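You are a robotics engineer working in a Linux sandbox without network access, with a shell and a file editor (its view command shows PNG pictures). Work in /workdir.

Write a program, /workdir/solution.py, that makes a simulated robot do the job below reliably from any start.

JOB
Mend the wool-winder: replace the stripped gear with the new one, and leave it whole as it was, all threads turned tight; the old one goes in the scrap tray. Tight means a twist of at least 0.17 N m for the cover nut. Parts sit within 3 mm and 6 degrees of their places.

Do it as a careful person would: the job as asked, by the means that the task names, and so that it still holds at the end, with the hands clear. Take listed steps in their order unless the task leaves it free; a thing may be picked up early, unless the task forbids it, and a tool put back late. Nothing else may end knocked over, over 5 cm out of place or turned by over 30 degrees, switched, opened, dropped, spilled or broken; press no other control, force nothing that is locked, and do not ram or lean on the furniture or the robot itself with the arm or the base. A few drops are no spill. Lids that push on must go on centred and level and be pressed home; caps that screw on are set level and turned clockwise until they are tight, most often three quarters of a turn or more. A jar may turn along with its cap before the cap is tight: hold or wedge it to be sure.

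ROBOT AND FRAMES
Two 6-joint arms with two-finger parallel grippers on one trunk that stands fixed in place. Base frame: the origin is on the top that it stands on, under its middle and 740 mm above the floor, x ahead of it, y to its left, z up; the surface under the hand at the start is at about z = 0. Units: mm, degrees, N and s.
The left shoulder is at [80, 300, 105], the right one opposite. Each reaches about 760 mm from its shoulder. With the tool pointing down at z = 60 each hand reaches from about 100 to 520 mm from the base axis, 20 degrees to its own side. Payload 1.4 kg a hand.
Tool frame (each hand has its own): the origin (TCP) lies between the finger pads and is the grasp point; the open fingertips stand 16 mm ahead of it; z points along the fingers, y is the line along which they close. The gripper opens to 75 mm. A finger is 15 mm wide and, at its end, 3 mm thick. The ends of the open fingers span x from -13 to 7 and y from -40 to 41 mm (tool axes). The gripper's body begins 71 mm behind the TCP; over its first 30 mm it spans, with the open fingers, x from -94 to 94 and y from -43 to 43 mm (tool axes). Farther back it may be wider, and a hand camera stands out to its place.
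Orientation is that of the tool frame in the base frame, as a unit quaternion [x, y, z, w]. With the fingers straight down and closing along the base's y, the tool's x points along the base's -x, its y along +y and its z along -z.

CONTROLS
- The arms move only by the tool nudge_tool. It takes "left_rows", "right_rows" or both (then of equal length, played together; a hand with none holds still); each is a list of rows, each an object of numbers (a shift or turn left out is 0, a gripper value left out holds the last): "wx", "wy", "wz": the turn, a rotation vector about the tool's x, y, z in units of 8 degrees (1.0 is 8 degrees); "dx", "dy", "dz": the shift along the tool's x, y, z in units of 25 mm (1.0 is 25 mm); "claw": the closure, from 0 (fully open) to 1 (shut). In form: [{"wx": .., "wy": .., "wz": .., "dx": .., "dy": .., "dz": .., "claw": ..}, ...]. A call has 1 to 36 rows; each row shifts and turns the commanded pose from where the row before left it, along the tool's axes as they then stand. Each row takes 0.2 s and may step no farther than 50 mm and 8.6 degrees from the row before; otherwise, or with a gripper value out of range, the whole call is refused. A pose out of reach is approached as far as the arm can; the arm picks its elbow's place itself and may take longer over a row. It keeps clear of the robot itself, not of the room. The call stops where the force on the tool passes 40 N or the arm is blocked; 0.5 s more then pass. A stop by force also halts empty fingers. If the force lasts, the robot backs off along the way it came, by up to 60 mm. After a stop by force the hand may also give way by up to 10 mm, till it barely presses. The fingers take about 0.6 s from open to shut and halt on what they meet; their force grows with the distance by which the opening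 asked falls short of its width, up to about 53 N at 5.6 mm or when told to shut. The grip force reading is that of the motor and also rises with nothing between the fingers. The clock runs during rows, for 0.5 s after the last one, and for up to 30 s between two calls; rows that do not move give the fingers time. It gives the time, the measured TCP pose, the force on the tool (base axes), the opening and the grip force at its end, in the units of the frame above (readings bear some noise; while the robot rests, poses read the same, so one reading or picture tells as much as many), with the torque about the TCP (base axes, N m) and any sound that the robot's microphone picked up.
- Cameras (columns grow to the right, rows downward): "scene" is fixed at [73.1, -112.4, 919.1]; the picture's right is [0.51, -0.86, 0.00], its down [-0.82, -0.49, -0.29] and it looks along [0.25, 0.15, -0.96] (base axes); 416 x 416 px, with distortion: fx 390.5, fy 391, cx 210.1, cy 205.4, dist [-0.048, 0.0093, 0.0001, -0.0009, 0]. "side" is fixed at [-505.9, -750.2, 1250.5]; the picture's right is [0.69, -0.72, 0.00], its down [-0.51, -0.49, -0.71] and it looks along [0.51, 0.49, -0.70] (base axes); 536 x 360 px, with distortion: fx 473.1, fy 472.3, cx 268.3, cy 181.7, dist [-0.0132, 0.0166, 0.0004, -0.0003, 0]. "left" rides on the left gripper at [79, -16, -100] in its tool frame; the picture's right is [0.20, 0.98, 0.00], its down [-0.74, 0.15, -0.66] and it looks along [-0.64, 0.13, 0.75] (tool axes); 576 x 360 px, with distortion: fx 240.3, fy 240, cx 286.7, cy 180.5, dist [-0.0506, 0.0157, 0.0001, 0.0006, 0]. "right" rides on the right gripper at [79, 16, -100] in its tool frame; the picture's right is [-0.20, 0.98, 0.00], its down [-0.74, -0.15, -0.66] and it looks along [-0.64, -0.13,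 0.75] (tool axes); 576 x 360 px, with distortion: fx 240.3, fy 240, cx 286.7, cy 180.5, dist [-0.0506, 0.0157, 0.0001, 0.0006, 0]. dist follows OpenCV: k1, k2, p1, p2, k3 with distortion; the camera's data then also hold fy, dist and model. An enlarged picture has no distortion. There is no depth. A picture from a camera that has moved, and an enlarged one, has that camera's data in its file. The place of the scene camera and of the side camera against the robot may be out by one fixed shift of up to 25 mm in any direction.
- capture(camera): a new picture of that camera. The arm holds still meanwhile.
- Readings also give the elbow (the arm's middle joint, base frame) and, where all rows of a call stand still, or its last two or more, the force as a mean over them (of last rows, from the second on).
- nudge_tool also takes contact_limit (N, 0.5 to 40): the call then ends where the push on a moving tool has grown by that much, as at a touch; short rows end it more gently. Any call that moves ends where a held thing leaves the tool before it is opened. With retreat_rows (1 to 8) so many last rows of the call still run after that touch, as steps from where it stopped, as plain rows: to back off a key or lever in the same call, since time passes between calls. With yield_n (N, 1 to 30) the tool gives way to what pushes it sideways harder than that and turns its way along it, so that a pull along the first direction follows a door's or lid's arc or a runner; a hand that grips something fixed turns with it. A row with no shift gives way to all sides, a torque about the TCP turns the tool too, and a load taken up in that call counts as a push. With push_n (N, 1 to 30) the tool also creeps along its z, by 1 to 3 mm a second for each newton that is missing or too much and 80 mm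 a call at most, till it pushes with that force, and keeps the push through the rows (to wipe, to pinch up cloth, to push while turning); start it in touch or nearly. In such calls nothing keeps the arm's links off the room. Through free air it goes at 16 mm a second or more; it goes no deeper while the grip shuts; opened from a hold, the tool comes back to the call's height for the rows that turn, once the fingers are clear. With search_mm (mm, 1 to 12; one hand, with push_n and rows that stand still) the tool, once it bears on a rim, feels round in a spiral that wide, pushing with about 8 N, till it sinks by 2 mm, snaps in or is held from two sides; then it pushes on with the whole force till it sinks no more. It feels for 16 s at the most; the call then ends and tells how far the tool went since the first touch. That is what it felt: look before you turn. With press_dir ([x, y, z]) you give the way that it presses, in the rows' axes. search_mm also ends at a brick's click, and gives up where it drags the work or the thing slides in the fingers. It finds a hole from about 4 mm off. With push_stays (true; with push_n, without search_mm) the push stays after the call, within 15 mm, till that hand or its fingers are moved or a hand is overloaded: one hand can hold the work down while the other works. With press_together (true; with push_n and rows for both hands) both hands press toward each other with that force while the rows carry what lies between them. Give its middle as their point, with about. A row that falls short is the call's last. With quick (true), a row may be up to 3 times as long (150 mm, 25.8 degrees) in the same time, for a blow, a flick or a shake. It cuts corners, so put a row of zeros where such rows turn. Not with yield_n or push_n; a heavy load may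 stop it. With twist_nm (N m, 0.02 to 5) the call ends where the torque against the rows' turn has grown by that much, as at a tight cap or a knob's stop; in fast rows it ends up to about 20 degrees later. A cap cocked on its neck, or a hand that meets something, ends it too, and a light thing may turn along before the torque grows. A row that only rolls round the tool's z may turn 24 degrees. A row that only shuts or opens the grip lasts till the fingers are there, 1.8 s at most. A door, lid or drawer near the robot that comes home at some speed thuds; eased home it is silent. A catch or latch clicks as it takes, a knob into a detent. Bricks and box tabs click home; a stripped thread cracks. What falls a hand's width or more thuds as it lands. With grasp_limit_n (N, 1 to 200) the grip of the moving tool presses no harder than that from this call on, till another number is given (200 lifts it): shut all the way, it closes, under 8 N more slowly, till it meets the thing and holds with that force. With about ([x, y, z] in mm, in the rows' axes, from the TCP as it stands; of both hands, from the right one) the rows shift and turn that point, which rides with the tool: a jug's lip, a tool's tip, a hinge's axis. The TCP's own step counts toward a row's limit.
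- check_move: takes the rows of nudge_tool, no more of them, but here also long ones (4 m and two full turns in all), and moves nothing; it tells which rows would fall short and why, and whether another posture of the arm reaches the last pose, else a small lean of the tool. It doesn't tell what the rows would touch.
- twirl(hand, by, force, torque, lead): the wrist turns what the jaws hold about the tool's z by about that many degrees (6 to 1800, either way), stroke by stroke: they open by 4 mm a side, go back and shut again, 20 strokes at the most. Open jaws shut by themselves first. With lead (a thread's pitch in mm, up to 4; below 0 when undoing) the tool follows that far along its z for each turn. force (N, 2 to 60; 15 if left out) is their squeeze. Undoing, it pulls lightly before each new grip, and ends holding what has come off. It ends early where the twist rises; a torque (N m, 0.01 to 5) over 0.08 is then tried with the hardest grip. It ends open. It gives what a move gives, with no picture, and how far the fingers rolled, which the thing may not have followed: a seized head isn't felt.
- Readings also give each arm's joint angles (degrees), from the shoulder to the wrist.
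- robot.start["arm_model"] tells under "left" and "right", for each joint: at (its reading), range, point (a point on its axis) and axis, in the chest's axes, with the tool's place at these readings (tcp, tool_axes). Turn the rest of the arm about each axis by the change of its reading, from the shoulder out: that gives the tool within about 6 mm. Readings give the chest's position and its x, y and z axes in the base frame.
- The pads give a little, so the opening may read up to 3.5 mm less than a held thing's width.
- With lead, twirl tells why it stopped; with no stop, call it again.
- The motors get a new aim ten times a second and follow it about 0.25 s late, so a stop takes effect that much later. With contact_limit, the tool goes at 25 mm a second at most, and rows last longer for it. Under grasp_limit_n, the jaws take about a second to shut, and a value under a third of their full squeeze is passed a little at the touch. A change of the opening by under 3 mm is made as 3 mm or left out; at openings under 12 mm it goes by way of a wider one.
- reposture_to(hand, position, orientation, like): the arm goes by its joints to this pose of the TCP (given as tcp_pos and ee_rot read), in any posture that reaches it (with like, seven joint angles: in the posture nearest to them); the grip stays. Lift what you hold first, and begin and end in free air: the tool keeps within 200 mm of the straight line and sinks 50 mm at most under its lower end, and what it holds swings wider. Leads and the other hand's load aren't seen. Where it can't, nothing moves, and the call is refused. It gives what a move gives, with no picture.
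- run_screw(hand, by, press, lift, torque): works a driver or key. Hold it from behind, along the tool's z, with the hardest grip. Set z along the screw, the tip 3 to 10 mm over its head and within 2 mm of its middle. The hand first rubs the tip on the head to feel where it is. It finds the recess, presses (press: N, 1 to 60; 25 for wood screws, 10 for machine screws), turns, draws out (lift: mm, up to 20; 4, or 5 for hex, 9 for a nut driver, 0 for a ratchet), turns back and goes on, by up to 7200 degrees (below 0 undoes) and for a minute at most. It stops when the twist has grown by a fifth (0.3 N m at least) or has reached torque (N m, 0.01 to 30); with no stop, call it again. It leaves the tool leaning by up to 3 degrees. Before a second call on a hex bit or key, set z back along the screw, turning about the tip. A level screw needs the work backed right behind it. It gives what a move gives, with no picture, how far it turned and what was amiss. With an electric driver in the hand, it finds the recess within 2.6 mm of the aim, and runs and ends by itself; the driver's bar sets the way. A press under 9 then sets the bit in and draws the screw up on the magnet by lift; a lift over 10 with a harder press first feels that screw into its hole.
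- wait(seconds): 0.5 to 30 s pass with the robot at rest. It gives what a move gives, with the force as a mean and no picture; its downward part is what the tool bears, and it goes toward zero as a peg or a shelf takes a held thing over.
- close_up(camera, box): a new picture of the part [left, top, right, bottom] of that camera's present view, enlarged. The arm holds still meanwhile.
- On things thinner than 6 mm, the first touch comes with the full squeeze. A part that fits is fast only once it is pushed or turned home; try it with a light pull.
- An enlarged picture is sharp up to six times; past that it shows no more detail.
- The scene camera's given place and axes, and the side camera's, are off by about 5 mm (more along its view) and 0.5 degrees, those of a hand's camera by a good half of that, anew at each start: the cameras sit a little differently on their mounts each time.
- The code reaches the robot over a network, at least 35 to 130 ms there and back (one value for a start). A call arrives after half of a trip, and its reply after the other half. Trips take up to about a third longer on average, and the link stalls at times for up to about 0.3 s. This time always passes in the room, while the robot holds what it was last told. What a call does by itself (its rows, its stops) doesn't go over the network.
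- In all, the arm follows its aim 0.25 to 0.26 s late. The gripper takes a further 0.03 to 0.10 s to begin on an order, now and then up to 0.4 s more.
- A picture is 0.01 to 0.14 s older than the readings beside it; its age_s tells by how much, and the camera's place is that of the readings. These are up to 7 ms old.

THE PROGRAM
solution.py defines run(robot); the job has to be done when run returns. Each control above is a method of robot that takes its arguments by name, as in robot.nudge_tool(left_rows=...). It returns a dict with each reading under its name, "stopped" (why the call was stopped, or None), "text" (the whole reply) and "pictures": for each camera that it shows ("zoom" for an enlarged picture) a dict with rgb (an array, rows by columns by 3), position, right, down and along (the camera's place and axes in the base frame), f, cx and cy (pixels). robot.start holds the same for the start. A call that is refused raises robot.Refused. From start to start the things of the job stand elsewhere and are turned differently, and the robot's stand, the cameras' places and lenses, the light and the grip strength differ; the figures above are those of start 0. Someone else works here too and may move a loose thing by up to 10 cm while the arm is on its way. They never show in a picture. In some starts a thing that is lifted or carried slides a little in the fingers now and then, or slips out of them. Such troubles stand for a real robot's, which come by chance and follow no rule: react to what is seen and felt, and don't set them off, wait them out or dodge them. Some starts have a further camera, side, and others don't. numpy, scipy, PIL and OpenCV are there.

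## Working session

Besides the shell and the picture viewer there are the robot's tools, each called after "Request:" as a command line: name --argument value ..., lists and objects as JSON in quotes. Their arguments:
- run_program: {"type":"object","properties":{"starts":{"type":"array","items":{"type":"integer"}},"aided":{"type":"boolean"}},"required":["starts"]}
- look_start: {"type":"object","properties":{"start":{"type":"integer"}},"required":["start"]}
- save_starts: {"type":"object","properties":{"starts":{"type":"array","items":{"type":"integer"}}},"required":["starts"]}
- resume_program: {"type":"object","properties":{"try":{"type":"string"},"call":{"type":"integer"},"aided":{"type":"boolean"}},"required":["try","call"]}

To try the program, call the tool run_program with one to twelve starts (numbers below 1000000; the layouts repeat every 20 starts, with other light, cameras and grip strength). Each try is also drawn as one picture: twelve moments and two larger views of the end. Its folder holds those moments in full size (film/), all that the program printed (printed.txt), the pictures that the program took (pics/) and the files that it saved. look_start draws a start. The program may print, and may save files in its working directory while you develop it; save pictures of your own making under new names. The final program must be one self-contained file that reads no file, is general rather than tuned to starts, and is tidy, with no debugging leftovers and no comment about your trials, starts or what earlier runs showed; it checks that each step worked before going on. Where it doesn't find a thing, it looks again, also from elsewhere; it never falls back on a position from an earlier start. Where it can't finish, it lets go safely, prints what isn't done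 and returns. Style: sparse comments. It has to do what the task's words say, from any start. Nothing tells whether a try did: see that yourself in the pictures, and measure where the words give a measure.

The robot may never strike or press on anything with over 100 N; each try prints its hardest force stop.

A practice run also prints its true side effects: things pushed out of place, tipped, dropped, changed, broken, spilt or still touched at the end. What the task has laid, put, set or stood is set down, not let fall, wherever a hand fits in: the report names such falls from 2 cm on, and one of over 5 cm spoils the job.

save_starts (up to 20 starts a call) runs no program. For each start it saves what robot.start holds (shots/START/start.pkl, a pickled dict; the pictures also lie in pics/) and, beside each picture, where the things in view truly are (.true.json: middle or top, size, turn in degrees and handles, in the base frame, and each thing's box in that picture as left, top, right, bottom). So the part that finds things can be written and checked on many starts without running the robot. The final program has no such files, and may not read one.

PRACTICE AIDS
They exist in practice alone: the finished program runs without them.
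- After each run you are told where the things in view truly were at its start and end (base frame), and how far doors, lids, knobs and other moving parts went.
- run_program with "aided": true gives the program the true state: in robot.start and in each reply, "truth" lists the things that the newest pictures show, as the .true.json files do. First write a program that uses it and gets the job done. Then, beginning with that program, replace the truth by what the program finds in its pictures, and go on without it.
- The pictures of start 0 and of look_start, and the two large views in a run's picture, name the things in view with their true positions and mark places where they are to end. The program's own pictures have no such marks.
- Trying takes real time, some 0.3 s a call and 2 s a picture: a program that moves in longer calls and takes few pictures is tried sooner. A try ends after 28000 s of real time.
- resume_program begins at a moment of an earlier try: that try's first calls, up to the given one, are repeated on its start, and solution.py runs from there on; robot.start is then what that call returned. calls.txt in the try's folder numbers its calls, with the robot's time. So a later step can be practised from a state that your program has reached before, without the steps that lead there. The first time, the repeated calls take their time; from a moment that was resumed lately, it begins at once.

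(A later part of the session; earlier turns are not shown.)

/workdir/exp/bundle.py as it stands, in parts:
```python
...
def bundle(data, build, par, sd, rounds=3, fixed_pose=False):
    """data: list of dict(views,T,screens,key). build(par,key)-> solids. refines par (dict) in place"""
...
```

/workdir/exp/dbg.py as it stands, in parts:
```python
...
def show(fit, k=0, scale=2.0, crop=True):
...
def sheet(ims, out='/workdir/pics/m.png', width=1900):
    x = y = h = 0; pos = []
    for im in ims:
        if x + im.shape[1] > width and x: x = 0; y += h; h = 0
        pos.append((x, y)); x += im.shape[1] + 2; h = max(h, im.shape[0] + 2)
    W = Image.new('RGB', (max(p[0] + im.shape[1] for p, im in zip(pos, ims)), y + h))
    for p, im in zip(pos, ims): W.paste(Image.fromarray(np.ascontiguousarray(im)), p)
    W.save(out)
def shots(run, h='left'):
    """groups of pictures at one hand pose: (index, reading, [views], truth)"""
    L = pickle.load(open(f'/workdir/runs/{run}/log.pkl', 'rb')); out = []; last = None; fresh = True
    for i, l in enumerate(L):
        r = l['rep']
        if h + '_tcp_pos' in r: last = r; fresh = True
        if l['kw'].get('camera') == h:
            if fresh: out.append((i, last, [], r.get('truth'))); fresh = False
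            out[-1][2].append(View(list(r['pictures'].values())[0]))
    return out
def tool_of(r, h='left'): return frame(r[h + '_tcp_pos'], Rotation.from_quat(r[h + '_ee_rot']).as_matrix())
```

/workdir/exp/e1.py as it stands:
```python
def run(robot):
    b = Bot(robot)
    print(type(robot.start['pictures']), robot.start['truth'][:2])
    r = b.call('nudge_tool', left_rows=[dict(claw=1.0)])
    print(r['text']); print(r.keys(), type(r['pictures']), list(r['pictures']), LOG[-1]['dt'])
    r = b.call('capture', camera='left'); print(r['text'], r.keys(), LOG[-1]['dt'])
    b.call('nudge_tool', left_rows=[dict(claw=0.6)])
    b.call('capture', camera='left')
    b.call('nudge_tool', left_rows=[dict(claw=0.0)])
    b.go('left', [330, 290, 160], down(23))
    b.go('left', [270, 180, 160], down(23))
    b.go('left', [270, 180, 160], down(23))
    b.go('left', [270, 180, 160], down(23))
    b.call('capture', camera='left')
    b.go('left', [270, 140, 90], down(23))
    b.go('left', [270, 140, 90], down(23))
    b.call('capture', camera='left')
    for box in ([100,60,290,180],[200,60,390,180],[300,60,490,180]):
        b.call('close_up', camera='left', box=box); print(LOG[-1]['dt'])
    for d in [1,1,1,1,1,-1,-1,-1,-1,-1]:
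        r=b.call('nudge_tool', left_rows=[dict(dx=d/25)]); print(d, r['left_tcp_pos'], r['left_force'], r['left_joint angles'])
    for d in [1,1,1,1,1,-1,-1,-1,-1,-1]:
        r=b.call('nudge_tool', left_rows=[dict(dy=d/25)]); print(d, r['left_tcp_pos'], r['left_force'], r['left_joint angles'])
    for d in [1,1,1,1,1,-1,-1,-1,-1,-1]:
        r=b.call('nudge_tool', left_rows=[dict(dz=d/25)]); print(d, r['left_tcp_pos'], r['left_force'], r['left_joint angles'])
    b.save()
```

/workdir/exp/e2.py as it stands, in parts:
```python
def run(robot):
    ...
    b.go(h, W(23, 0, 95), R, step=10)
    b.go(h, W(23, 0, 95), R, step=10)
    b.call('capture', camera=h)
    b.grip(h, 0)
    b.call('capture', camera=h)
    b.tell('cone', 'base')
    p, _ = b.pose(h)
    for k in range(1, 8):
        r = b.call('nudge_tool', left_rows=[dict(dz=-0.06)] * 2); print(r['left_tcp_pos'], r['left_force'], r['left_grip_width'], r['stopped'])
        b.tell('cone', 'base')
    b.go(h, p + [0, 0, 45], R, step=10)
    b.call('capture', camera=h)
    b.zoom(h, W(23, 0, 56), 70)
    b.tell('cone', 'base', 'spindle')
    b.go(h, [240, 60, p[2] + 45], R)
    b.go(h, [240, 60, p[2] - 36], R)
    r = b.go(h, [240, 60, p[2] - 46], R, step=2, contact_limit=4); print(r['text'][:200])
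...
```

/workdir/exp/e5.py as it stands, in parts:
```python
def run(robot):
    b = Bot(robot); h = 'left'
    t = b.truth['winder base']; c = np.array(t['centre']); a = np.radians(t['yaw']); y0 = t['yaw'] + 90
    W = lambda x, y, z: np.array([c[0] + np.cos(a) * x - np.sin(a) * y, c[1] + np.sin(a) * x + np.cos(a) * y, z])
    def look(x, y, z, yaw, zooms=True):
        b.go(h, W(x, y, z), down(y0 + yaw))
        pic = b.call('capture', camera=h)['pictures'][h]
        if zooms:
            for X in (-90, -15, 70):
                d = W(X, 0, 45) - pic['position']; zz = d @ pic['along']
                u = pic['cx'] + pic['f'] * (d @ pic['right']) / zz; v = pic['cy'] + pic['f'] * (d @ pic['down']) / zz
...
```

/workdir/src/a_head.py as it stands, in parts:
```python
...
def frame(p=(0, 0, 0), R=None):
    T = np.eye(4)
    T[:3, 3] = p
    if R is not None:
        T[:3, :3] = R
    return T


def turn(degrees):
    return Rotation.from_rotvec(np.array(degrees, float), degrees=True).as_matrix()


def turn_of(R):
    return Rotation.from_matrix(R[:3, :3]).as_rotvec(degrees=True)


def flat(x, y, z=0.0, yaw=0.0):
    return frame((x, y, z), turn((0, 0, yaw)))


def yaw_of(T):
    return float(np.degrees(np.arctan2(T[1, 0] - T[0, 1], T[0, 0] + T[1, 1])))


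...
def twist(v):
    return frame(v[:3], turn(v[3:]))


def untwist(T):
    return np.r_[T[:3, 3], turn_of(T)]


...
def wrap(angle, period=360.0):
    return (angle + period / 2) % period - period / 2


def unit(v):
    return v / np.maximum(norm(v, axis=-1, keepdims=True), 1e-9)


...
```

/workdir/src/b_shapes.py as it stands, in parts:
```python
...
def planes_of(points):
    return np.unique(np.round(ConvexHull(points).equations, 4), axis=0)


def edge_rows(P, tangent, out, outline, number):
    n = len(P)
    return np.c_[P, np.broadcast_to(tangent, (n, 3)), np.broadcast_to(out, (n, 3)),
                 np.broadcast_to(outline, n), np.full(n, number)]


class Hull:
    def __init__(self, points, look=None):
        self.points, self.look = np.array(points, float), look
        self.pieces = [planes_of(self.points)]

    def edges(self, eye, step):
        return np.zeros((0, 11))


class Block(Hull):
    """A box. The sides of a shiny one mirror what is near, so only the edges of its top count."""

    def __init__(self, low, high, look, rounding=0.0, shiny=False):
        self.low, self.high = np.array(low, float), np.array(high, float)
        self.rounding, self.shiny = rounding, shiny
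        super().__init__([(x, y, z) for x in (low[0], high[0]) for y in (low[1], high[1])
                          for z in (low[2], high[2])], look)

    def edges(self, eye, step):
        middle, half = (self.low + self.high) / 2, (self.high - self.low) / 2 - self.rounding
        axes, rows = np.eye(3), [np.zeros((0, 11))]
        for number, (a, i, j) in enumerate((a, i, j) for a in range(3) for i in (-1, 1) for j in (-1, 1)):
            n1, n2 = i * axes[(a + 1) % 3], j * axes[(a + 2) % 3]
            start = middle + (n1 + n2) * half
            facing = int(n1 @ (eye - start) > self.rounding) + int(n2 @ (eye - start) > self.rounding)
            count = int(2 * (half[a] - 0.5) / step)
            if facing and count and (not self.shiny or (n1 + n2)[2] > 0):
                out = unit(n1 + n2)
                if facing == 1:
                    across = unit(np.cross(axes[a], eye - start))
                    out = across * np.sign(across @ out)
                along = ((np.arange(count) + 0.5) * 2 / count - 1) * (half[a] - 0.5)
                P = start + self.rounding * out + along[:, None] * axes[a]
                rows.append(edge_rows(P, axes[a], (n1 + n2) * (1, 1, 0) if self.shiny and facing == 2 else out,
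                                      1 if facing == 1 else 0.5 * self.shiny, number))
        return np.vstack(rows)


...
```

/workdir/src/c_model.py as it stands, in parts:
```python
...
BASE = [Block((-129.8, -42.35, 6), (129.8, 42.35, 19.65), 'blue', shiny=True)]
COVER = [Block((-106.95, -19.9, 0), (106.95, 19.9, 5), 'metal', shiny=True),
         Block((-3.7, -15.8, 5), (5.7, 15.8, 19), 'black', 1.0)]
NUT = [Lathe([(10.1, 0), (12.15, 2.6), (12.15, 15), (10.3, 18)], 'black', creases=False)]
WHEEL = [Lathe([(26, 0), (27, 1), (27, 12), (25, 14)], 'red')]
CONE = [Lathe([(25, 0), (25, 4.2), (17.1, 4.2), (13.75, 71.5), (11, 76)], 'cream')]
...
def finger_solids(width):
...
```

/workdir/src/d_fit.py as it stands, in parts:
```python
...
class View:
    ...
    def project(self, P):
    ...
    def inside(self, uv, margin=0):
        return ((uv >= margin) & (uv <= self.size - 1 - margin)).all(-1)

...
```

```bash
cd /workdir; cat > /tmp/d.py <<'E'
exec(open('/workdir/exp/dbg.py').read())
from scipy.optimize import least_squares
out=pickle.load(open('/tmp/obs.pkl','rb'))
J=[0,1,3,4,5,6]
def fk(m,q):
    T=frame((0.1,0,105)); axes=[]
    for j in J:
        a=np.array(m['axis'][j]);p=np.array(m['point'][j])
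        axes.append((T[:3,:3]@a,put(T,p)))
        T=T@frame(p)@frame(R=turn(a/norm(a)*(q[j]-m['at'][j])))@frame(-p)
    return T@frame(m['tcp'],Rotation.from_matrix(np.array(m['tool_axes']).T).as_matrix()),axes
for run,(am,obs) in out.items():
    m=am['left']
    if run.endswith('0'): print('fk err',np.abs([untwist(inv(tool_of(o['r']))@fk(m,o['r']['left_joint angles'])[0]) for o in obs]).max(0)); print('mount',untwist(inv(tool_of(obs[0]['r']))@obs[0]['cam']), np.std([untwist(inv(tool_of(o['r']))@o['cam']) for o in obs],0))
    use=[o for o in obs[:18] if o['n']>1]
    qs=np.array([o['r']['left_joint angles'] for o in obs])[:,J]; sg=np.zeros_like(qs)
    for k in range(1,len(qs)): sg[k]=np.clip(sg[k-1]+(qs[k]-qs[k-1])/0.5,-1,1)
    for mode in('rot','joint','joint+bl'):
        def res(x,full=False):
            R=[]
            for o in use:
                Tt=tool_of(o['r']); axes=fk(m,o['r']['left_joint angles'])[1]; T=Tt.copy()
                if mode=='rot': T[:3,:3]=turn(x[:3])@T[:3,:3]
                else:
                    for j in range(5,-1,-1):
                        a,p=axes[j]; T=frame(p)@frame(R=turn(a*(x[j]+(x[18+j]*sg[o['k'],j] if mode=='joint+bl' else 0))))@frame(-p)@T
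                cam=T@twist(x[6:12])@inv(Tt)@o['cam']
                W=use[0]['W']@twist(x[12:18]); ct=inv(o['cam'])@Tt
                R.append(untwist(inv(cam@ct)@W@inv(o['T'])@ct))
            R=np.array(R)
            return R if full else np.r_[(R/[.3,.3,.3,.12,.12,.12]).ravel(),x/np.r_[[3]*6,3,3,3,.4,.4,.4,5,5,5,1,1,1,[.3]*6]]
        s=least_squares(res,np.zeros(24)); R=res(s.x,True)
        print(run,mode,'rms',R.std(0),'\n    q',s.x[:6],'mount',s.x[6:12],'W',s.x[12:18],'bl',s.x[18:] if 'bl' in mode else '')
    for o in obs[21:]:
        Tt=tool_of(o['r']); ct=inv(o['cam'])@Tt; true=obs[21]['W']@inv(o['T'])@ct
        if run.endswith('5'): print(o['k'],Tt[:3,3],'dp',true[:3,3]-Tt[:3,3],'dr',turn_of(true@inv(Tt)),'%.2f'%o['match'])
E
python3 /tmp/d.py
```

```text
fk err [0.6  0.32 0.51 0.14 0.14 0.09]
mount [  79.24  -14.42 -101.08  -34.25  -28.     74.86] [0.15 0.2  0.16 0.05 0.06 0.05]
007_start0 rot rms [0.43 0.6  0.86 0.18 0.35 0.19] 
    q [ 1.41  0.57 -2.44  0.    0.    0.  ] mount [ 2.06 -0.06 -0.86 -0.49 -0.11  0.08] W [ 0.43 -3.83 -2.36 -0.84 -0.25 -0.83] bl 
007_start0 joint rms [0.38 0.46 0.31 0.05 0.12 0.18] 
    q [ 0.16  0.46 -0.33  1.32  1.6  -1.62] mount [ 1.62 -1.96 -0.76 -0.25 -0.25  0.04] W [-5.53 -3.69 -2.94 -0.88  0.13 -0.14] bl 
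007_start0 joint+bl rms [0.38 0.24 0.3  0.05 0.11 0.08] 
    q [ 0.3   0.75 -0.53  1.23  1.7  -1.48] mount [ 1.53 -1.88 -1.3  -0.26 -0.21  0.05] W [-4.59 -2.74 -3.07 -0.82  0.24 -0.15] bl [-0.12  0.    0.02 -0.01 -0.13 -0.08]
007_start5 rot rms [0.35 0.39 0.6  0.17 0.23 0.18] 
    q [ 0.73 -0.64  0.71  0.   -0.   -0.  ] mount [-3.24 -0.82  1.77 -0.37  0.07 -0.03] W [ 1.2  -3.77  3.19 -0.76 -0.3  -0.65] bl 
007_start5 joint rms [0.28 0.29 0.19 0.06 0.08 0.18] 
    q [-0.09  0.53 -0.14  0.26  1.36  1.2 ] mount [-3.1  -0.44  1.3  -0.15  0.06 -0.  ] W [-2.77 -0.88  1.55 -0.97  0.34 -0.11] bl 
007_start5 joint+bl rms [0.18 0.14 0.18 0.05 0.09 0.06] 
    q [ 0.15  0.67 -0.13  0.1   1.49  1.43] mount [-3.27 -0.38  0.63 -0.15  0.07 -0.02] W [-1.99 -0.44  1.51 -0.84  0.42 -0.09] bl [-0.12  0.03  0.02 -0.03  0.07 -0.06]
21 [150.3 155.9 100.1] dp [ 6.04  2.71 -5.99] dr [ 1.11 -1.56  1.26] 0.75
22 [149.7 155.1 100. ] dp [ 5.92  3.35 -4.47] dr [ 1.21 -1.04  1.32] 0.71
23 [148.4 154.1 100.2] dp [ 6.23  3.51 -4.74] dr [ 1.15 -1.09  1.22] 0.74
24 [145.9 154.1 100.4] dp [ 6.31  3.42 -4.51] dr [ 1.12 -1.05  1.22] 0.74
25 [147.4 154.4 100.3] dp [ 5.55  2.94 -4.53] dr [ 1.1  -1.    0.99] 0.72
26 [149.  155.5 100.4] dp [ 5.26  3.19 -4.56] dr [ 1.18 -1.08  1.  ] 0.72
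27 [151.4 155.6 100.4] dp [ 5.03  2.78 -4.49] dr [ 1.25 -1.03  1.06] 0.72
28 [151.6 156.9 100.4] dp [ 5.61  2.88 -4.46] dr [ 1.18 -1.    1.02] 0.73
29 [151.  158.4 100.5] dp [ 5.35  2.92 -4.94] dr [ 1.22 -1.18  0.99] 0.72
30 [151.  160.9 100.2] dp [ 5.22  2.57 -4.64] dr [ 1.23 -1.01  1.08] 0.73
31 [151.1 159.8 100.1] dp [ 5.99  3.38 -4.51] dr [ 1.18 -1.    1.29] 0.73
32 [151.  157.9  99.8] dp [ 6.    3.51 -4.69] dr [ 1.23 -1.2   1.3 ] 0.71
33 [151.8 156.4  99.6] dp [ 6.07  3.25 -4.81] dr [ 1.21 -1.05  1.28] 0.72
007_start11 rot rms [1.1  1.4  0.75 0.46 0.28 0.15] 
    q [ 2.5   0.97 -0.66 -0.    0.    0.  ] mount [ 1.02  1.37  0.39 -0.17 -0.07 -0.05] W [ 2.33 -1.81 -3.79 -0.56  0.23 -0.39] bl 
007_start11 joint rms [0.5  0.39 0.28 0.06 0.05 0.15] 
    q [-0.15  0.34  0.15  2.01  1.32 -0.26] mount [ 0.09  1.18 -1.28 -0.19 -0.34 -0.04] W [  1.46 -10.52  -1.9   -0.8   -0.48   0.13] bl 
007_start11 joint+bl rms [0.36 0.33 0.25 0.06 0.05 0.08] 
    q [-0.19  0.55 -0.11  2.05  1.28 -0.34] mount [ 0.03  1.46 -1.38 -0.22 -0.3  -0.03] W [ 1.11 -9.55 -1.73 -0.81 -0.5   0.07] bl [-0.12 -0.01  0.02 -0.03 -0.02 -0.01]
```

```bash
cd /workdir
python3 - <<'E'
p='src/b_shapes.py'; s=open(p).read()
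a=s.index("class Hull:"); b=s.index("class Block")
s=s[:a]+'''class Hull:
    """A convex solid, of which the outline counts."""

    def __init__(self, points, look=None):
        self.points, self.look = np.array(points, float), look
        self.pieces = [planes_of(self.points)]

    def edges(self, eye, step):
        hull, rows = ConvexHull(self.points), [np.zeros((0, 11))]
        facing = hull.equations[:, :3] @ eye + hull.equations[:, 3] > 0
        for face in np.flatnonzero(facing) if self.look else ():
            for k, other in enumerate(hull.neighbors[face]):
                i, j = np.sort(np.delete(hull.simplices[face], k))
                a, b = self.points[i], self.points[j]
                count = 0 if facing[other] else int(np.ceil(norm(b - a) / step))
                share = (np.arange(count)[:, None] + 0.5) / max(count, 1)
                rows.append(edge_rows(a + share * (b - a), unit(b - a),
                                      unit(hull.equations[face, :3] + hull.equations[other, :3]), 1, 20 * i + j))
        return np.vstack(rows)


'''+s[b:]
open(p,'w').write(s)
E
cat > /tmp/e.py <<'E'
exec(open('/workdir/exp/dbg.py').read()); exec(open('/workdir/exp/bundle.py').read())
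M={'007_start0':[1.53,-1.88,-1.3,-0.26,-0.21,0.05],'007_start5':[-3.27,-0.38,0.63,-0.15,0.07,-0.02],'007_start11':[0.03,1.46,-1.38,-0.22,-0.3,-0.03]}
par=dict(zt=16,xa0=-8,xb0=5,t0=2.,y0=0.,xa1=-14,xb1=7,t1=6.,y1=0,xa2=-25,xb2=8,t2=11,y2=0,xbt=3.,xat=-6.)
def build(p,w):
    globals().update(p)
    cuts=[(zt,xat,xbt,y0+.5,t0-.5),(zt-1.5,xa0,xb0,y0,t0),(0,xa1,xb1,y1,t1),(-18,xa2,xb2,y2,t2)]
    return [(Hull([(x,s*(w/2+y),z) for z,x0,x1,ya,yb in cuts[:3] for x in(x0,x1) for y in(ya,yb)],'black'),np.eye(4)) for s in(-1,1)]
data=[];ims=[]
for run in M:
    S=shots(run); ct=np.mean([untwist(inv(tool_of(r))@v[0].T) for i,r,v,t in S],0); print(run,ct,untwist(twist(np.array(M[run]))@twist(ct)))
    T=inv(twist(np.array(M[run]))@twist(ct))
    for i,r,views,tr in S[:18]:
        for v in views[1:]:
            uv=v.project(put(T,[(0,38,16),(0,-38,16),(0,38,5),(0,-38,5)]))
            ins=v.inside(uv,10)
            if (ins[0]and ins[2]) or (ins[1] and ins[3]):
                scr=[(Hull([(x,y,z) for x in(-60,20) for y in(-60,60) for z in(-30,1)]),T)]
                data.append(dict(views=[v],T=T,screens=scr,key=r['left_grip_width'],sigma=[.15,.15,.15,.02,.02,.02],centre=(0,0,10),run=run))
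print(len(data))
bundle(data,build,par,{'*':2.,'zt':1.,'xa2':0,'xb2':0,'t2':0,'y2':0},6)
for run in M: print(run,np.mean([untwist(inv(d['T'])) for d in data if d['run']==run],0))
sheet([show(d['fit'],0,2.5) for d in data[::max(1,len(data)//8)] if d['fit'].probes])
E
time python3 /tmp/e.py
```

```text
007_start0 [  79.12  -14.63 -101.1   -34.35  -28.     74.83] [  81.03  -16.9  -102.04  -34.7   -28.02   74.91]
007_start5 [  79.17  -14.68 -101.06  -34.35  -27.95   74.78] [  75.77  -15.35 -100.49  -34.43  -27.79   74.82]
007_start11 [  79.18  -14.71 -100.99  -34.28  -28.01   74.72] [  79.73  -13.68 -101.9   -34.67  -28.11   74.69]
74Traceback (most recent call last):
  File "/tmp/e.py", line 20, in <module>
    bundle(data,build,par,{'*':2.,'zt':1.,'xa2':0,'xb2':0,'t2':0,'y2':0},6)
    ~~~~~~^^^^^^^^^^^^^^^^^^^^^^^^^^^^^^^^^^^^^^^^^^^^^^^^^^^^^^^^^^^^^^^^^
  File "<string>", line 36, in bundle
    return _nx.concatenate(arrs, 0, dtype=dtype, casting=casting)
           ~~~~~~~~~~~~~~~^^^^^^^^^^^^^^^^^^^^^^^^^^^^^^^^^^^^^^^
ValueError: need at least one array to concatenate

real	0m1.959s
user	0m1.169s
sys	0m0.886s
```

View /workdir/pics/m.png

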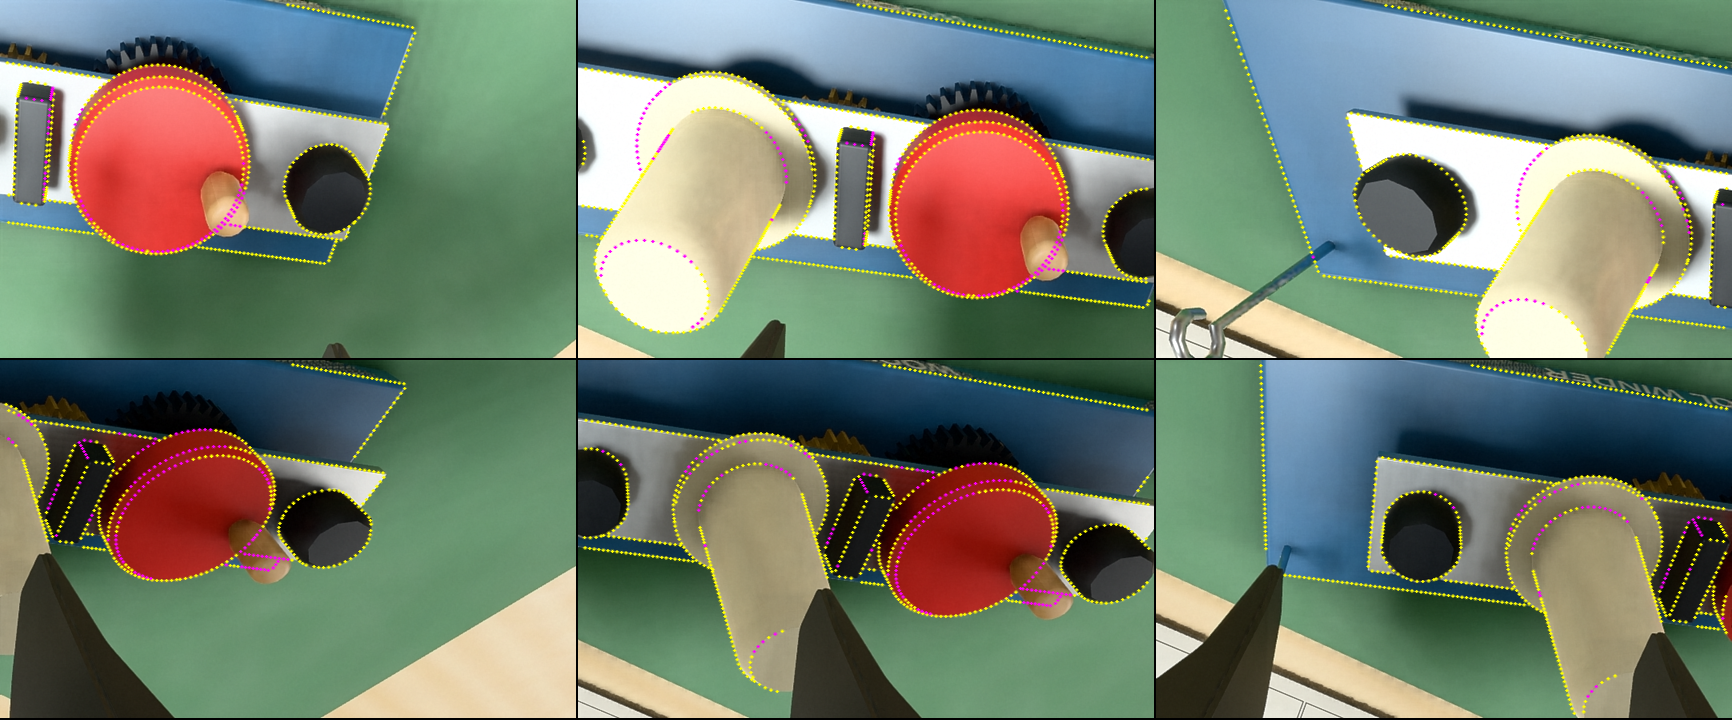

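```bash
cd /workdir; python3 - <<'E'
p='src/b_shapes.py'; s=open(p).read()
s=s.replace('"""A convex solid, of which the outline counts."""','"""A convex solid. Its outline counts, save along its lowest face, where it is cut from a larger one."""')
s=s.replace("count = 0 if facing[other] else int(np.ceil(norm(b - a) / step))","cut = max(a[2], b[2]) == self.points[:, 2].min()\n                count = 0 if facing[other] or cut else int(np.ceil(norm(b - a) / step))")
open(p,'w').write(s)
p='/tmp/e.py'; s=open(p).read()
s=s.replace("screens=scr","screens=[]")
open(p,'w').write(s)
E
time python3 /tmp/e.py
```

```text
007_start0 [  79.12  -14.63 -101.1   -34.35  -28.     74.83] [  81.03  -16.9  -102.04  -34.7   -28.02   74.91]
007_start5 [  79.17  -14.68 -101.06  -34.35  -27.95   74.78] [  75.77  -15.35 -100.49  -34.43  -27.79   74.82]
007_start11 [  79.18  -14.71 -100.99  -34.28  -28.01   74.72] [  79.73  -13.68 -101.9   -34.67  -28.11   74.69]
74
match 0.526 step 3.87
match 0.642 step 4.88
match 0.653 step 1.09
match 0.658 step 0.58
match 0.665 step 0.73
match 0.675 step 1.42
zt=15.94(0.17) xa0=-4.83(0.19) xb0=6.35(0.13) t0=2.57(0.09) y0=-0.29(0.05) xa1=-17.92(0.42) xb1=6.85(0.16) t1=4.73(0.13) y1=-0.24(0.08) xbt=5.64(0.12) xat=-4.47(0.78)
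007_start0 [  80.38  -16.84 -102.67  -34.69  -28.03   74.9 ]
007_start5 [  76.    -14.95 -100.25  -34.43  -27.79   74.83]
007_start11 [  79.51  -13.72 -102.46  -34.67  -28.11   74.69]
real	0m32.663s
user	0m32.091s
sys	0m0.768s
```

View /workdir/pics/m.png

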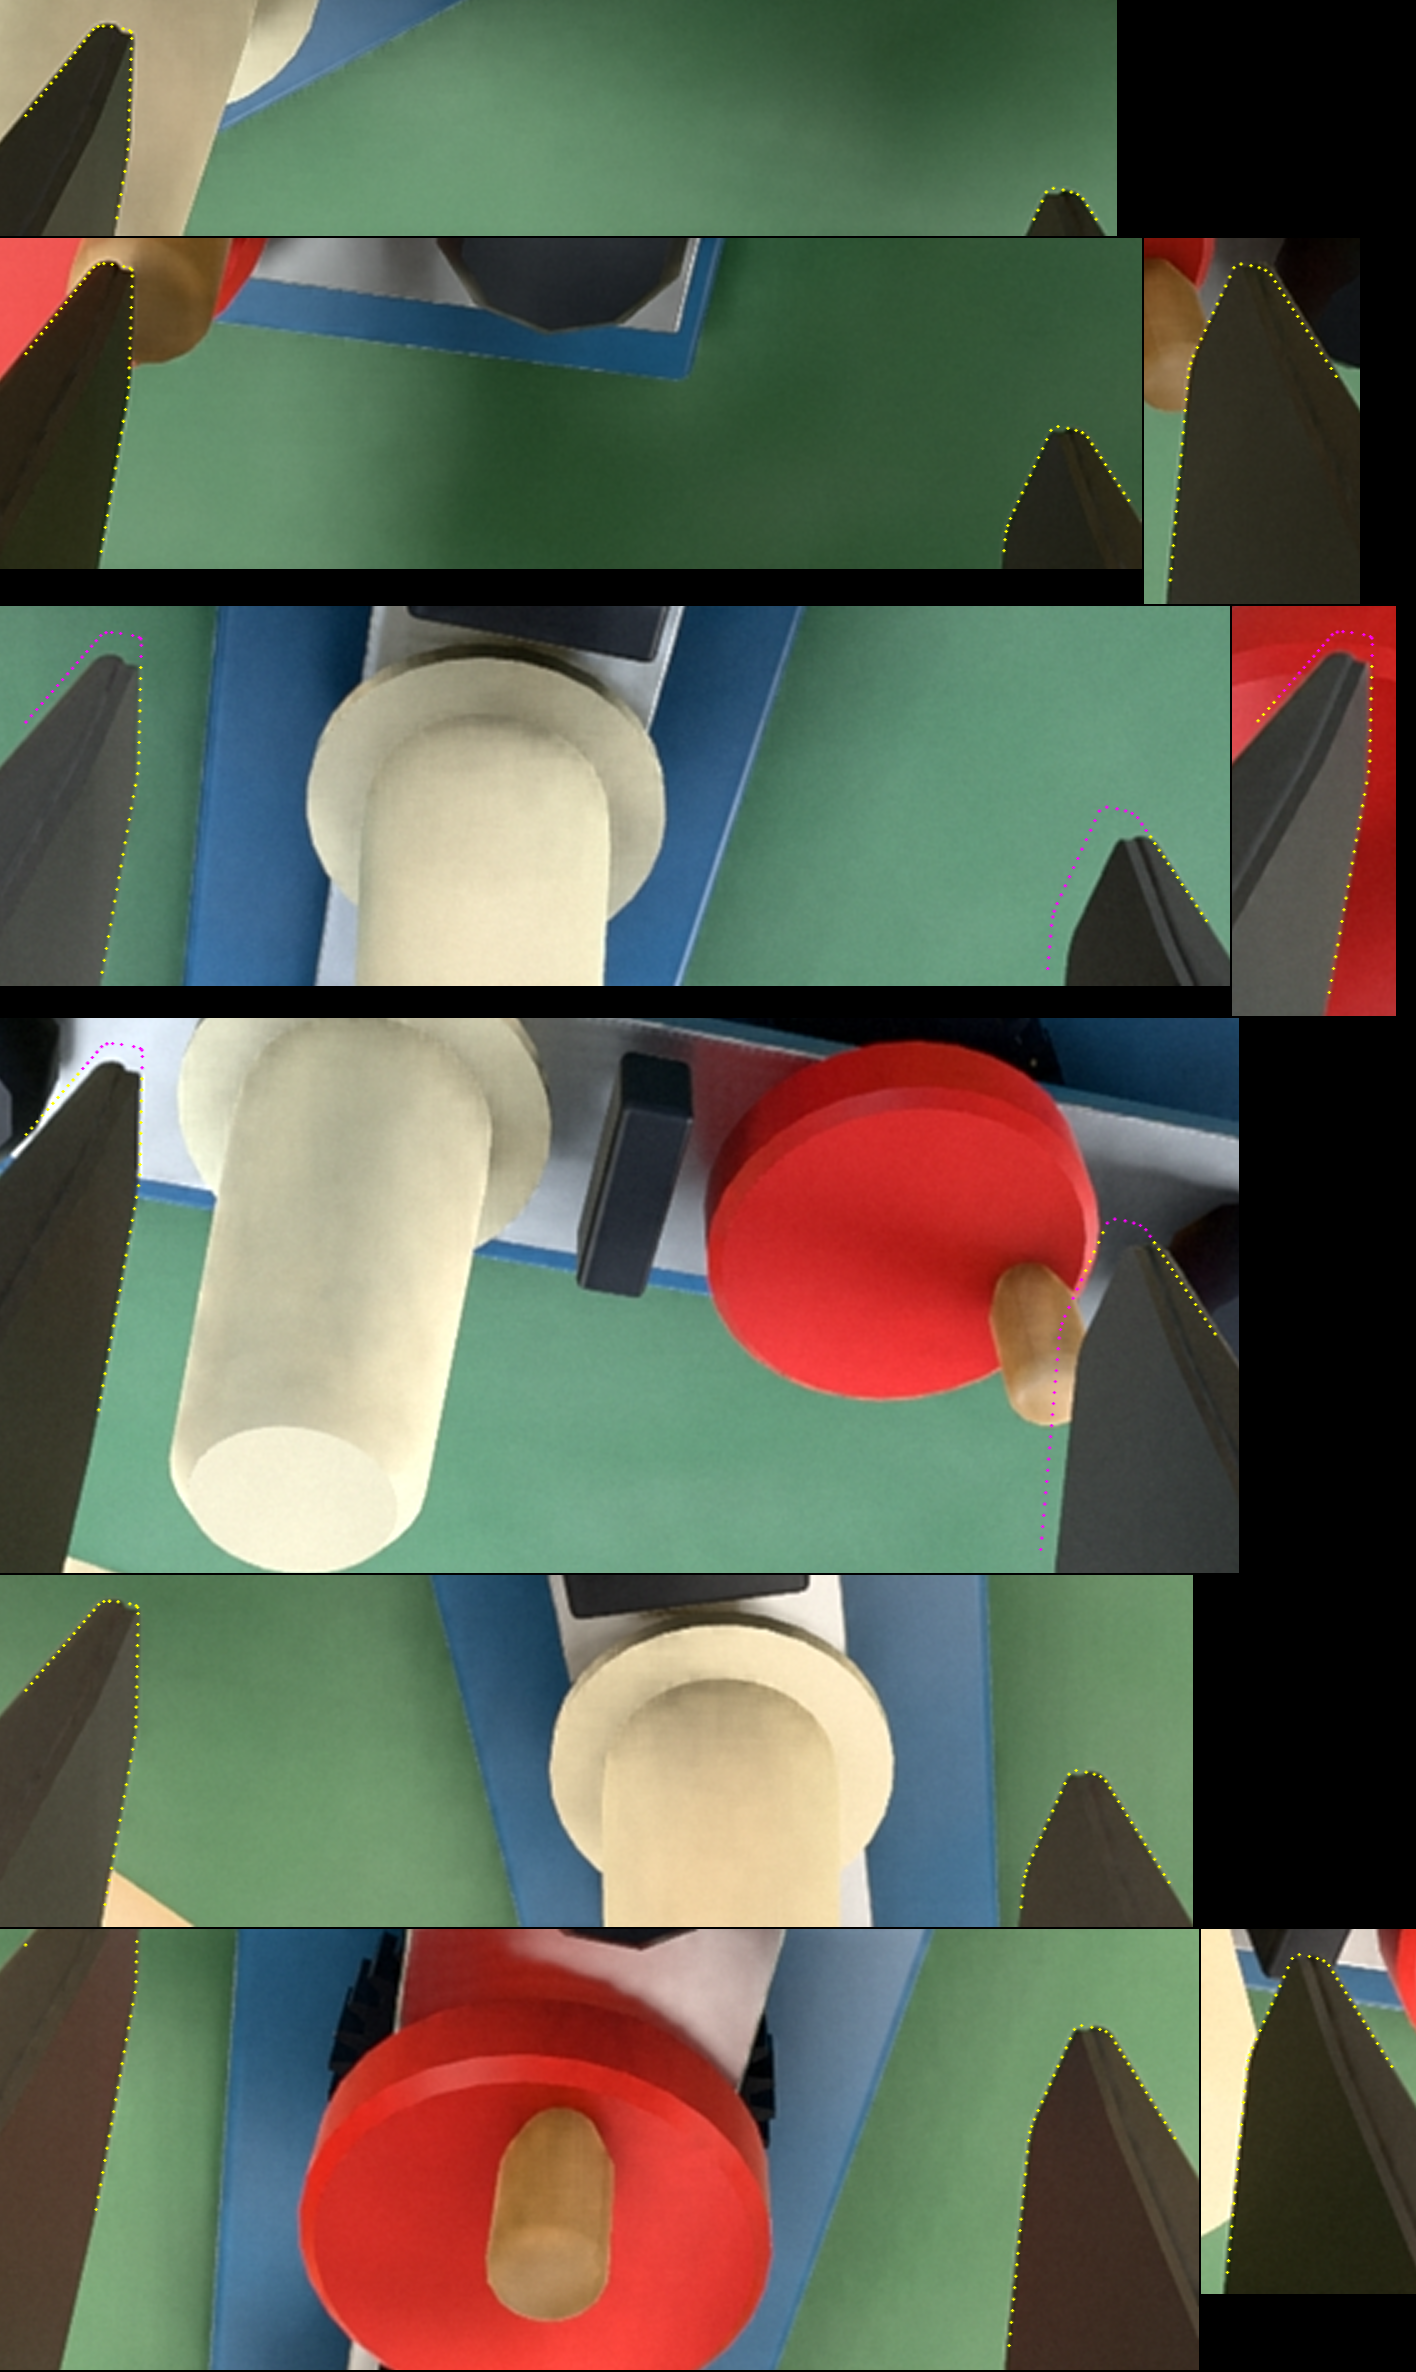

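```bash
cd /workdir; python3 - <<'E'
p='/tmp/e.py'; s=open(p).read()
s=s.replace("par=dict(zt=16,xa0=-8,xb0=5,t0=2.,y0=0.,xa1=-14,xb1=7,t1=6.,y1=0,xa2=-25,xb2=8,t2=11,y2=0,xbt=3.,xat=-6.)","par=dict(zt=16,xa0=-5,xb0=6.3,t0=2.5,y0=-.2,xa1=-18,xb1=6.9,t1=4.8,y1=-.2,xa2=-25,xb2=8,t2=11,y2=0,xbt=5.6,xat=-4.5)")
s=s.replace("if (ins[0]and ins[2]) or (ins[1] and ins[3]):","if ins.all():\n                T2=Fit([v],build(par,74.9),T,[.3,.3,4,.02,.02,.02],(),(0,0,10)).T")
s=s.replace("views=[v],T=T,","views=[v],T=T2,").replace("sigma=[.15,.15,.15,","sigma=[.03,.03,1,").replace("'zt':1.","'zt':0")
s=s[:s.index("sheet(")]+'''
for run in M:
    T=inv(twist(np.array([79.15,-14.67,-101.05,-34.33,-27.99,74.78])))
    fs=[Fit(d['views'],build(par,74.9),T,[3,3,3,.3,.3,.3],(),(0,0,10)) for d in data if d['run']==run]
    X=np.array([untwist(twist(np.array(M[run]))@inv(T)@f.T) for f in fs]); print(run,len(fs),'tool by fingers rel. to tool by kinematics',X.mean(0),X.std(0),np.mean([f.match for f in fs]))
'''
open(p,'w').write(s)
E
time python3 /tmp/e.py | tail -9
```

```text
match 0.821 step 0.03
match 0.822 step 0.25
xa0=-4.83(0.19) xb0=6.20(0.14) t0=2.76(0.12) y0=-0.30(0.04) xa1=-18.97(0.49) xb1=6.21(0.22) t1=5.32(0.18) y1=-0.03(0.09) xbt=5.63(0.09) xat=-4.22(1.05)
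007_start0 [  80.5   -16.87 -102.94  -34.68  -28.03   74.89]
007_start5 [ 75.46 -15.42 -96.29 -34.42 -27.8   74.81]
007_start11 [  79.67  -13.77 -102.77  -34.67  -28.11   74.7 ]
007_start0 7 tool by fingers rel. to tool by kinematics [ 0.61 -0.06  0.91 -0.16 -0.2  -0.02] [0.03 0.02 0.02 0.01 0.01 0.01] 0.8658353671943033
007_start5 8 tool by fingers rel. to tool by kinematics [ 0.28 -0.06 -4.34 -0.14  0.07 -0.01] [0.04 0.01 0.03 0.03 0.01 0.02] 0.8096201356994589
007_start11 7 tool by fingers rel. to tool by kinematics [ 0.02  0.16  0.74 -0.14 -0.27 -0.07] [0.04 0.02 0.06 0.02 0.01 0.02] 0.795391338049724
real	0m11.490s
user	0m10.995s
sys	0m0.656s
```

```bash
cd /workdir
cat > src/e_arm.py <<'E'
# ---------------------------------------------------------------- arms

JOINTS = [0, 1, 3, 4, 5, 6]


def spin(axis, point, degrees):
    R = cv2.Rodrigues(axis * np.radians(degrees))[0]
    return frame(point - R @ point, R)


def downward(p, yaw):
    """The tool pointing down; at yaw 0 it closes along y and its camera is toward -x."""
    return frame(p, turn((0, 0, yaw)) @ np.diag([-1.0, 1, -1]))


class Chain:
    def __init__(self, model, chest):
        self.axes = unit(np.array(model['axis'], float)[JOINTS])
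        self.points = np.array(model['point'], float)[JOINTS] + chest
        self.home, self.limits = np.array(model['at'], float)[JOINTS], np.array(model['range'], float)[JOINTS]
        self.tool = frame(np.array(model['tcp']) + chest, Rotation.from_matrix(np.array(model['tool_axes']).T).as_matrix())

    def forward(self, q):
        T, axes, points = np.eye(4), [], []
        for axis, point, angle in zip(self.axes, self.points, q - self.home):
            axes.append(T[:3, :3] @ axis)
            points.append(T[:3, :3] @ point + T[:3, 3])
            T = T @ spin(axis, point, angle)
        return T @ self.tool, np.array(axes), np.array(points)

    def solve(self, target, seed=None):
        """The joint angles for a pose, whatever their limits; None if it is out of reach."""
        if seed is None:
            reach = target[:2, 3] - self.points[0, :2]
            azimuth = np.degrees(np.arctan2(reach[1], reach[0]))
            roll = wrap(np.degrees(np.arctan2(-target[0, 1], target[1, 1])) - azimuth)
            seed = self.home + [azimuth * self.axes[0, 2], 0, 10, -10, 0, roll * np.sign(self.axes[5, 2])]
        q = np.array(seed, float)
        for _ in range(25):
            T, axes, points = self.forward(q)
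            error = np.r_[target[:3, 3] - T[:3, 3], 150 * cv2.Rodrigues(target[:3, :3] @ T[:3, :3].T)[0][:, 0]]
            if norm(error) < 0.1:
                return q
            J = np.c_[np.cross(axes, T[:3, 3] - points), 150 * axes].T
            step = np.degrees(np.linalg.solve(J.T @ J + 20 * np.eye(6), J.T @ error))
            q += step * min(1, 25 / np.abs(step).max())
        return None

    def slack(self, q):
        return -1.0 if q is None else float(np.minimum(q - self.limits[:, 0], self.limits[:, 1] - q).min())

    def bent(self, read, q, errors):
        """Where the tool is when it reads so. errors: 6 joint offsets, 3 sags, the tilt and height of the foot."""
        _, axes, points = self.forward(q)
        angles = errors[:6].copy()
        angles[1:4] += errors[6:9] * norm((points[5] - points[1:4])[:, :2], axis=1) / 300
        T = frame(points[0] + (0, 0, errors[11]), turn((errors[9], errors[10], 0))) @ frame(-points[0])
        for axis, point, angle in zip(axes, points, angles):
            T = T @ spin(axis, point, angle)
        return T @ read


class Belief:
    """A Kalman filter over both arms' errors, their cameras' seats and the winder's place on the board."""

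    ARM = np.array([0.4, 0.6, 0.6, 1.8, 1.8, 1.8, 0.6, 0.6, 0.6, 0.3, 0.3, 2.0])
    SEAT = np.array([0.25, 0.2, 0.5, 0.3, 0.3, 0.3])
    NOISE = np.array([0.4, 0.4, 0.25, 0.08, 0.08, 0.1])

    def __init__(self):
        self.x = np.zeros(39)
        self.P = np.diag(np.r_[self.ARM, self.SEAT, self.ARM, self.SEAT, 50, 50, 10] ** 2)

    def winder(self, x=None):
        x = self.x if x is None else x
        return flat(x[36], x[37], 0, x[38])

    def loosen(self, mm, degrees):
        self.P[36:, 36:] += np.diag([mm, mm, degrees]) ** 2

    def set_winder(self, T):
        self.x[36:] = T[0, 3], T[1, 3], yaw_of(T)
        self.loosen(30, 10)

    def tool(self, arm, read, q, x=None):
        x = self.x if x is None else x
        return arm.chain.bent(read, q, x[arm.slot:arm.slot + 12])

    def seat(self, arm, x=None):
        x = self.x if x is None else x
        return twist(x[arm.slot + 12:arm.slot + 18]) @ arm.camera_seat

    def update(self, arm, fit, centre):
        """Take in a sighting of the winder; gives how far it was from the expected one, in mm."""
        pivot = frame(centre)

        def miss(x):
            seen = self.tool(arm, arm.read, arm.q, x) @ self.seat(arm, x) @ fit.T
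            return untwist(inv(self.winder(x) @ pivot) @ seen @ pivot)

        joints = np.arange(arm.slot, arm.slot + 6)
        self.P[joints, joints] += 0.015 ** 2
        gap = miss(self.x)
        H = np.array([miss(self.x + 0.01 * e) - gap for e in np.eye(39)]).T / 0.01
        noise = 2 * inv(fit.info) + np.diag(self.NOISE ** 2)
        if gap @ np.linalg.solve(H @ self.P @ H.T + noise, gap) > 40:
            self.loosen(10, 5)
        S = H @ self.P @ H.T + noise
        if gap @ np.linalg.solve(S, gap) > 40:
            S += 10 * noise
        gain = self.P @ H.T @ inv(S)
        self.x -= gain @ gap
        self.P -= gain @ S @ gain.T
        return gap


E
cat >> src/c_model.py <<'E'
def fingertips(width):
    cuts = [(16, -3.9, 5.9, 0.2, 2.25), (14.5, -4.5, 6.5, -0.3, 2.75), (0, -18.7, 6.5, 0, 5.3)]
    return [(Hull([(x, side * (width / 2 + y), z) for z, x0, x1, y0, y1 in cuts for x in (x0, x1) for y in (y0, y1)],
                  'black'), np.eye(4)) for side in (-1, 1)]


E
cat > /tmp/f.py <<'E'
exec(open('/workdir/exp/dbg.py').read())
def at(sol,T): return [(s,T) for s in sol]
sol=at(BASE,np.eye(4))+at(COVER,flat(-15,0,39.4))+at(NUT,flat(-106,0,44.4))+at(NUT,flat(76,0,44.4))+at(WHEEL,flat(-52,0,46.4))+at(CONE,flat(23,0,46.4))
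class A: pass
for run in('007_start0','007_start5','007_start11'):
    st=pickle.load(open(f'runs/{run}/log.pkl','rb'))[0]['rep']; S=shots(run)
    a=A(); a.slot=0; a.chain=Chain(st['arm_model']['left'],np.array(st['chest position'])); B=Belief()
    nom=inv(tool_of(st))@View(st['pictures']['left']).T
    f=Fit([View(st['pictures']['left'])],fingertips(74.9),inv(nom),[3,3,3,.3,.3,.3],(),(0,0,10)); 
    f2=Fit([v for s in S[:8] for v in s[2][1:]],fingertips(74.9),inv(nom),[3,3,3,.3,.3,.3],(),(0,0,10)); a.camera_seat=inv(f2.T)
    print(run,'seat',inv(f.T)[:3,3],inv(f2.T)[:3,3],f.match)
    t=[t for t in st['truth'] if t['name']=='winder base'][0]; B.set_winder(flat(*t['centre'][:2],0,t['yaw'])); G=[]
    for k,(i,r,views,tr) in enumerate(S[:18]):
        a.read=views[0].T@inv(nom); a.q=a.chain.solve(a.read); 
        assert np.abs(a.q-np.array(r['left_joint angles'])[JOINTS]).max()<.5
        cam=B.tool(a,a.read,a.q)@B.seat(a); scr=[(s,inv(B.seat(a))) for s in finger_solids(74.9)]
        c=put(inv(B.winder()),a.read[:3,3])*(1,1,0)+(0,0,50)
        f=Fit(views[:1],sol,inv(cam)@B.winder(),[10,10,10,5,5,5] if k==0 else [3,3,3,1,1,1],scr,c,(16,8,3,1.2) if k==0 else(5,2))
        f=Fit(views,sol,f.T,[3,3,3,1,1,1],scr,c,(2,1))
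        g=B.update(a,f,c); G.append(g)
        if k<4: print('  ',k,g)
    print('  later gaps rms',np.sqrt((np.array(G)[4:]**2).mean(0)),'max',np.abs(G[4:]).max(0),'\n  x',B.x[:18],B.x[36:],t['centre'],t['yaw'])
E
time python3 /tmp/f.py
```

```text
007_start0 seat [  80.39  -16.11 -103.1 ] [  80.51  -16.65 -103.08] 0.8038871908913929
   0 [ 5.39 -1.78 -0.76 -0.76 -2.09  1.84]
   1 [ 0.68 -0.99 -0.06  0.02 -0.16 -0.34]
   2 [-0.21  0.32  0.76  0.01  0.33 -0.06]
   3 [ 0.42  0.31  0.22  0.14 -0.21 -0.12]
  later gaps rms [0.64 0.67 0.45 0.14 0.12 0.21] max [1.26 1.94 0.87 0.31 0.21 0.33] 
  x [-0.01  0.11 -0.01  0.91  1.79 -1.35  0.25  0.07 -0.02  0.11 -0.7  -0.27  0.25 -0.03  0.01 -0.1  -0.1   0.08] [333.35 164.12 -66.73] [337.0, 159.0, 52.0] -67.0
007_start5 seat [ 75.72 -14.87 -95.94] [ 75.77 -15.29 -96.05] 0.8279600085789773
   0 [ 1.93 -4.29  0.2  -1.46 -1.05 -1.32]
   1 [ 1.1   0.08  0.01  0.01 -0.24 -0.26]
   2 [ 0.86  0.79  0.55 -0.17  0.12 -0.08]
   3 [-0.21  0.04 -0.08 -0.08 -0.02 -0.05]
  later gaps rms [0.37 0.62 0.27 0.13 0.1  0.2 ] max [0.76 1.19 0.51 0.26 0.18 0.33] 
  x [ 0.    0.12  0.08 -0.04  1.57  1.36  0.31  0.14 -0.01 -0.13 -0.81  0.03  0.15  0.04 -0.01 -0.05  0.15 -0.11] [248.77 112.62 -72.96] [249.0, 110.0, 52.0] -73.0
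007_start11 seat [  79.3   -13.1  -102.88] [  79.62  -13.72 -102.97] 0.7226616167504268
   0 [ 6.19  3.94 -1.18  1.74 -1.32  0.08]
   1 [ 0.33  1.1   0.39  0.23  0.   -0.11]
   2 [-1.01  0.31  0.35 -0.14  0.19  0.08]
   3 [-1.82 -0.13 -0.13  0.18 -0.1   0.2 ]
  later gaps rms [0.73 0.38 0.42 0.15 0.12 0.17] max [1.59 0.91 0.82 0.39 0.24 0.33] 
  x [-0.04  0.35  0.24  1.5   1.31 -0.08 -0.03  0.37 -0.    0.02 -0.84 -0.37 -0.15  0.04  0.01  0.06 -0.14 -0.06] [ 281.72  169.68 -123.86] [290.0, 166.0, 52.0] -124.0
real	0m31.352s
user	0m23.322s
sys	0m1.041s
```

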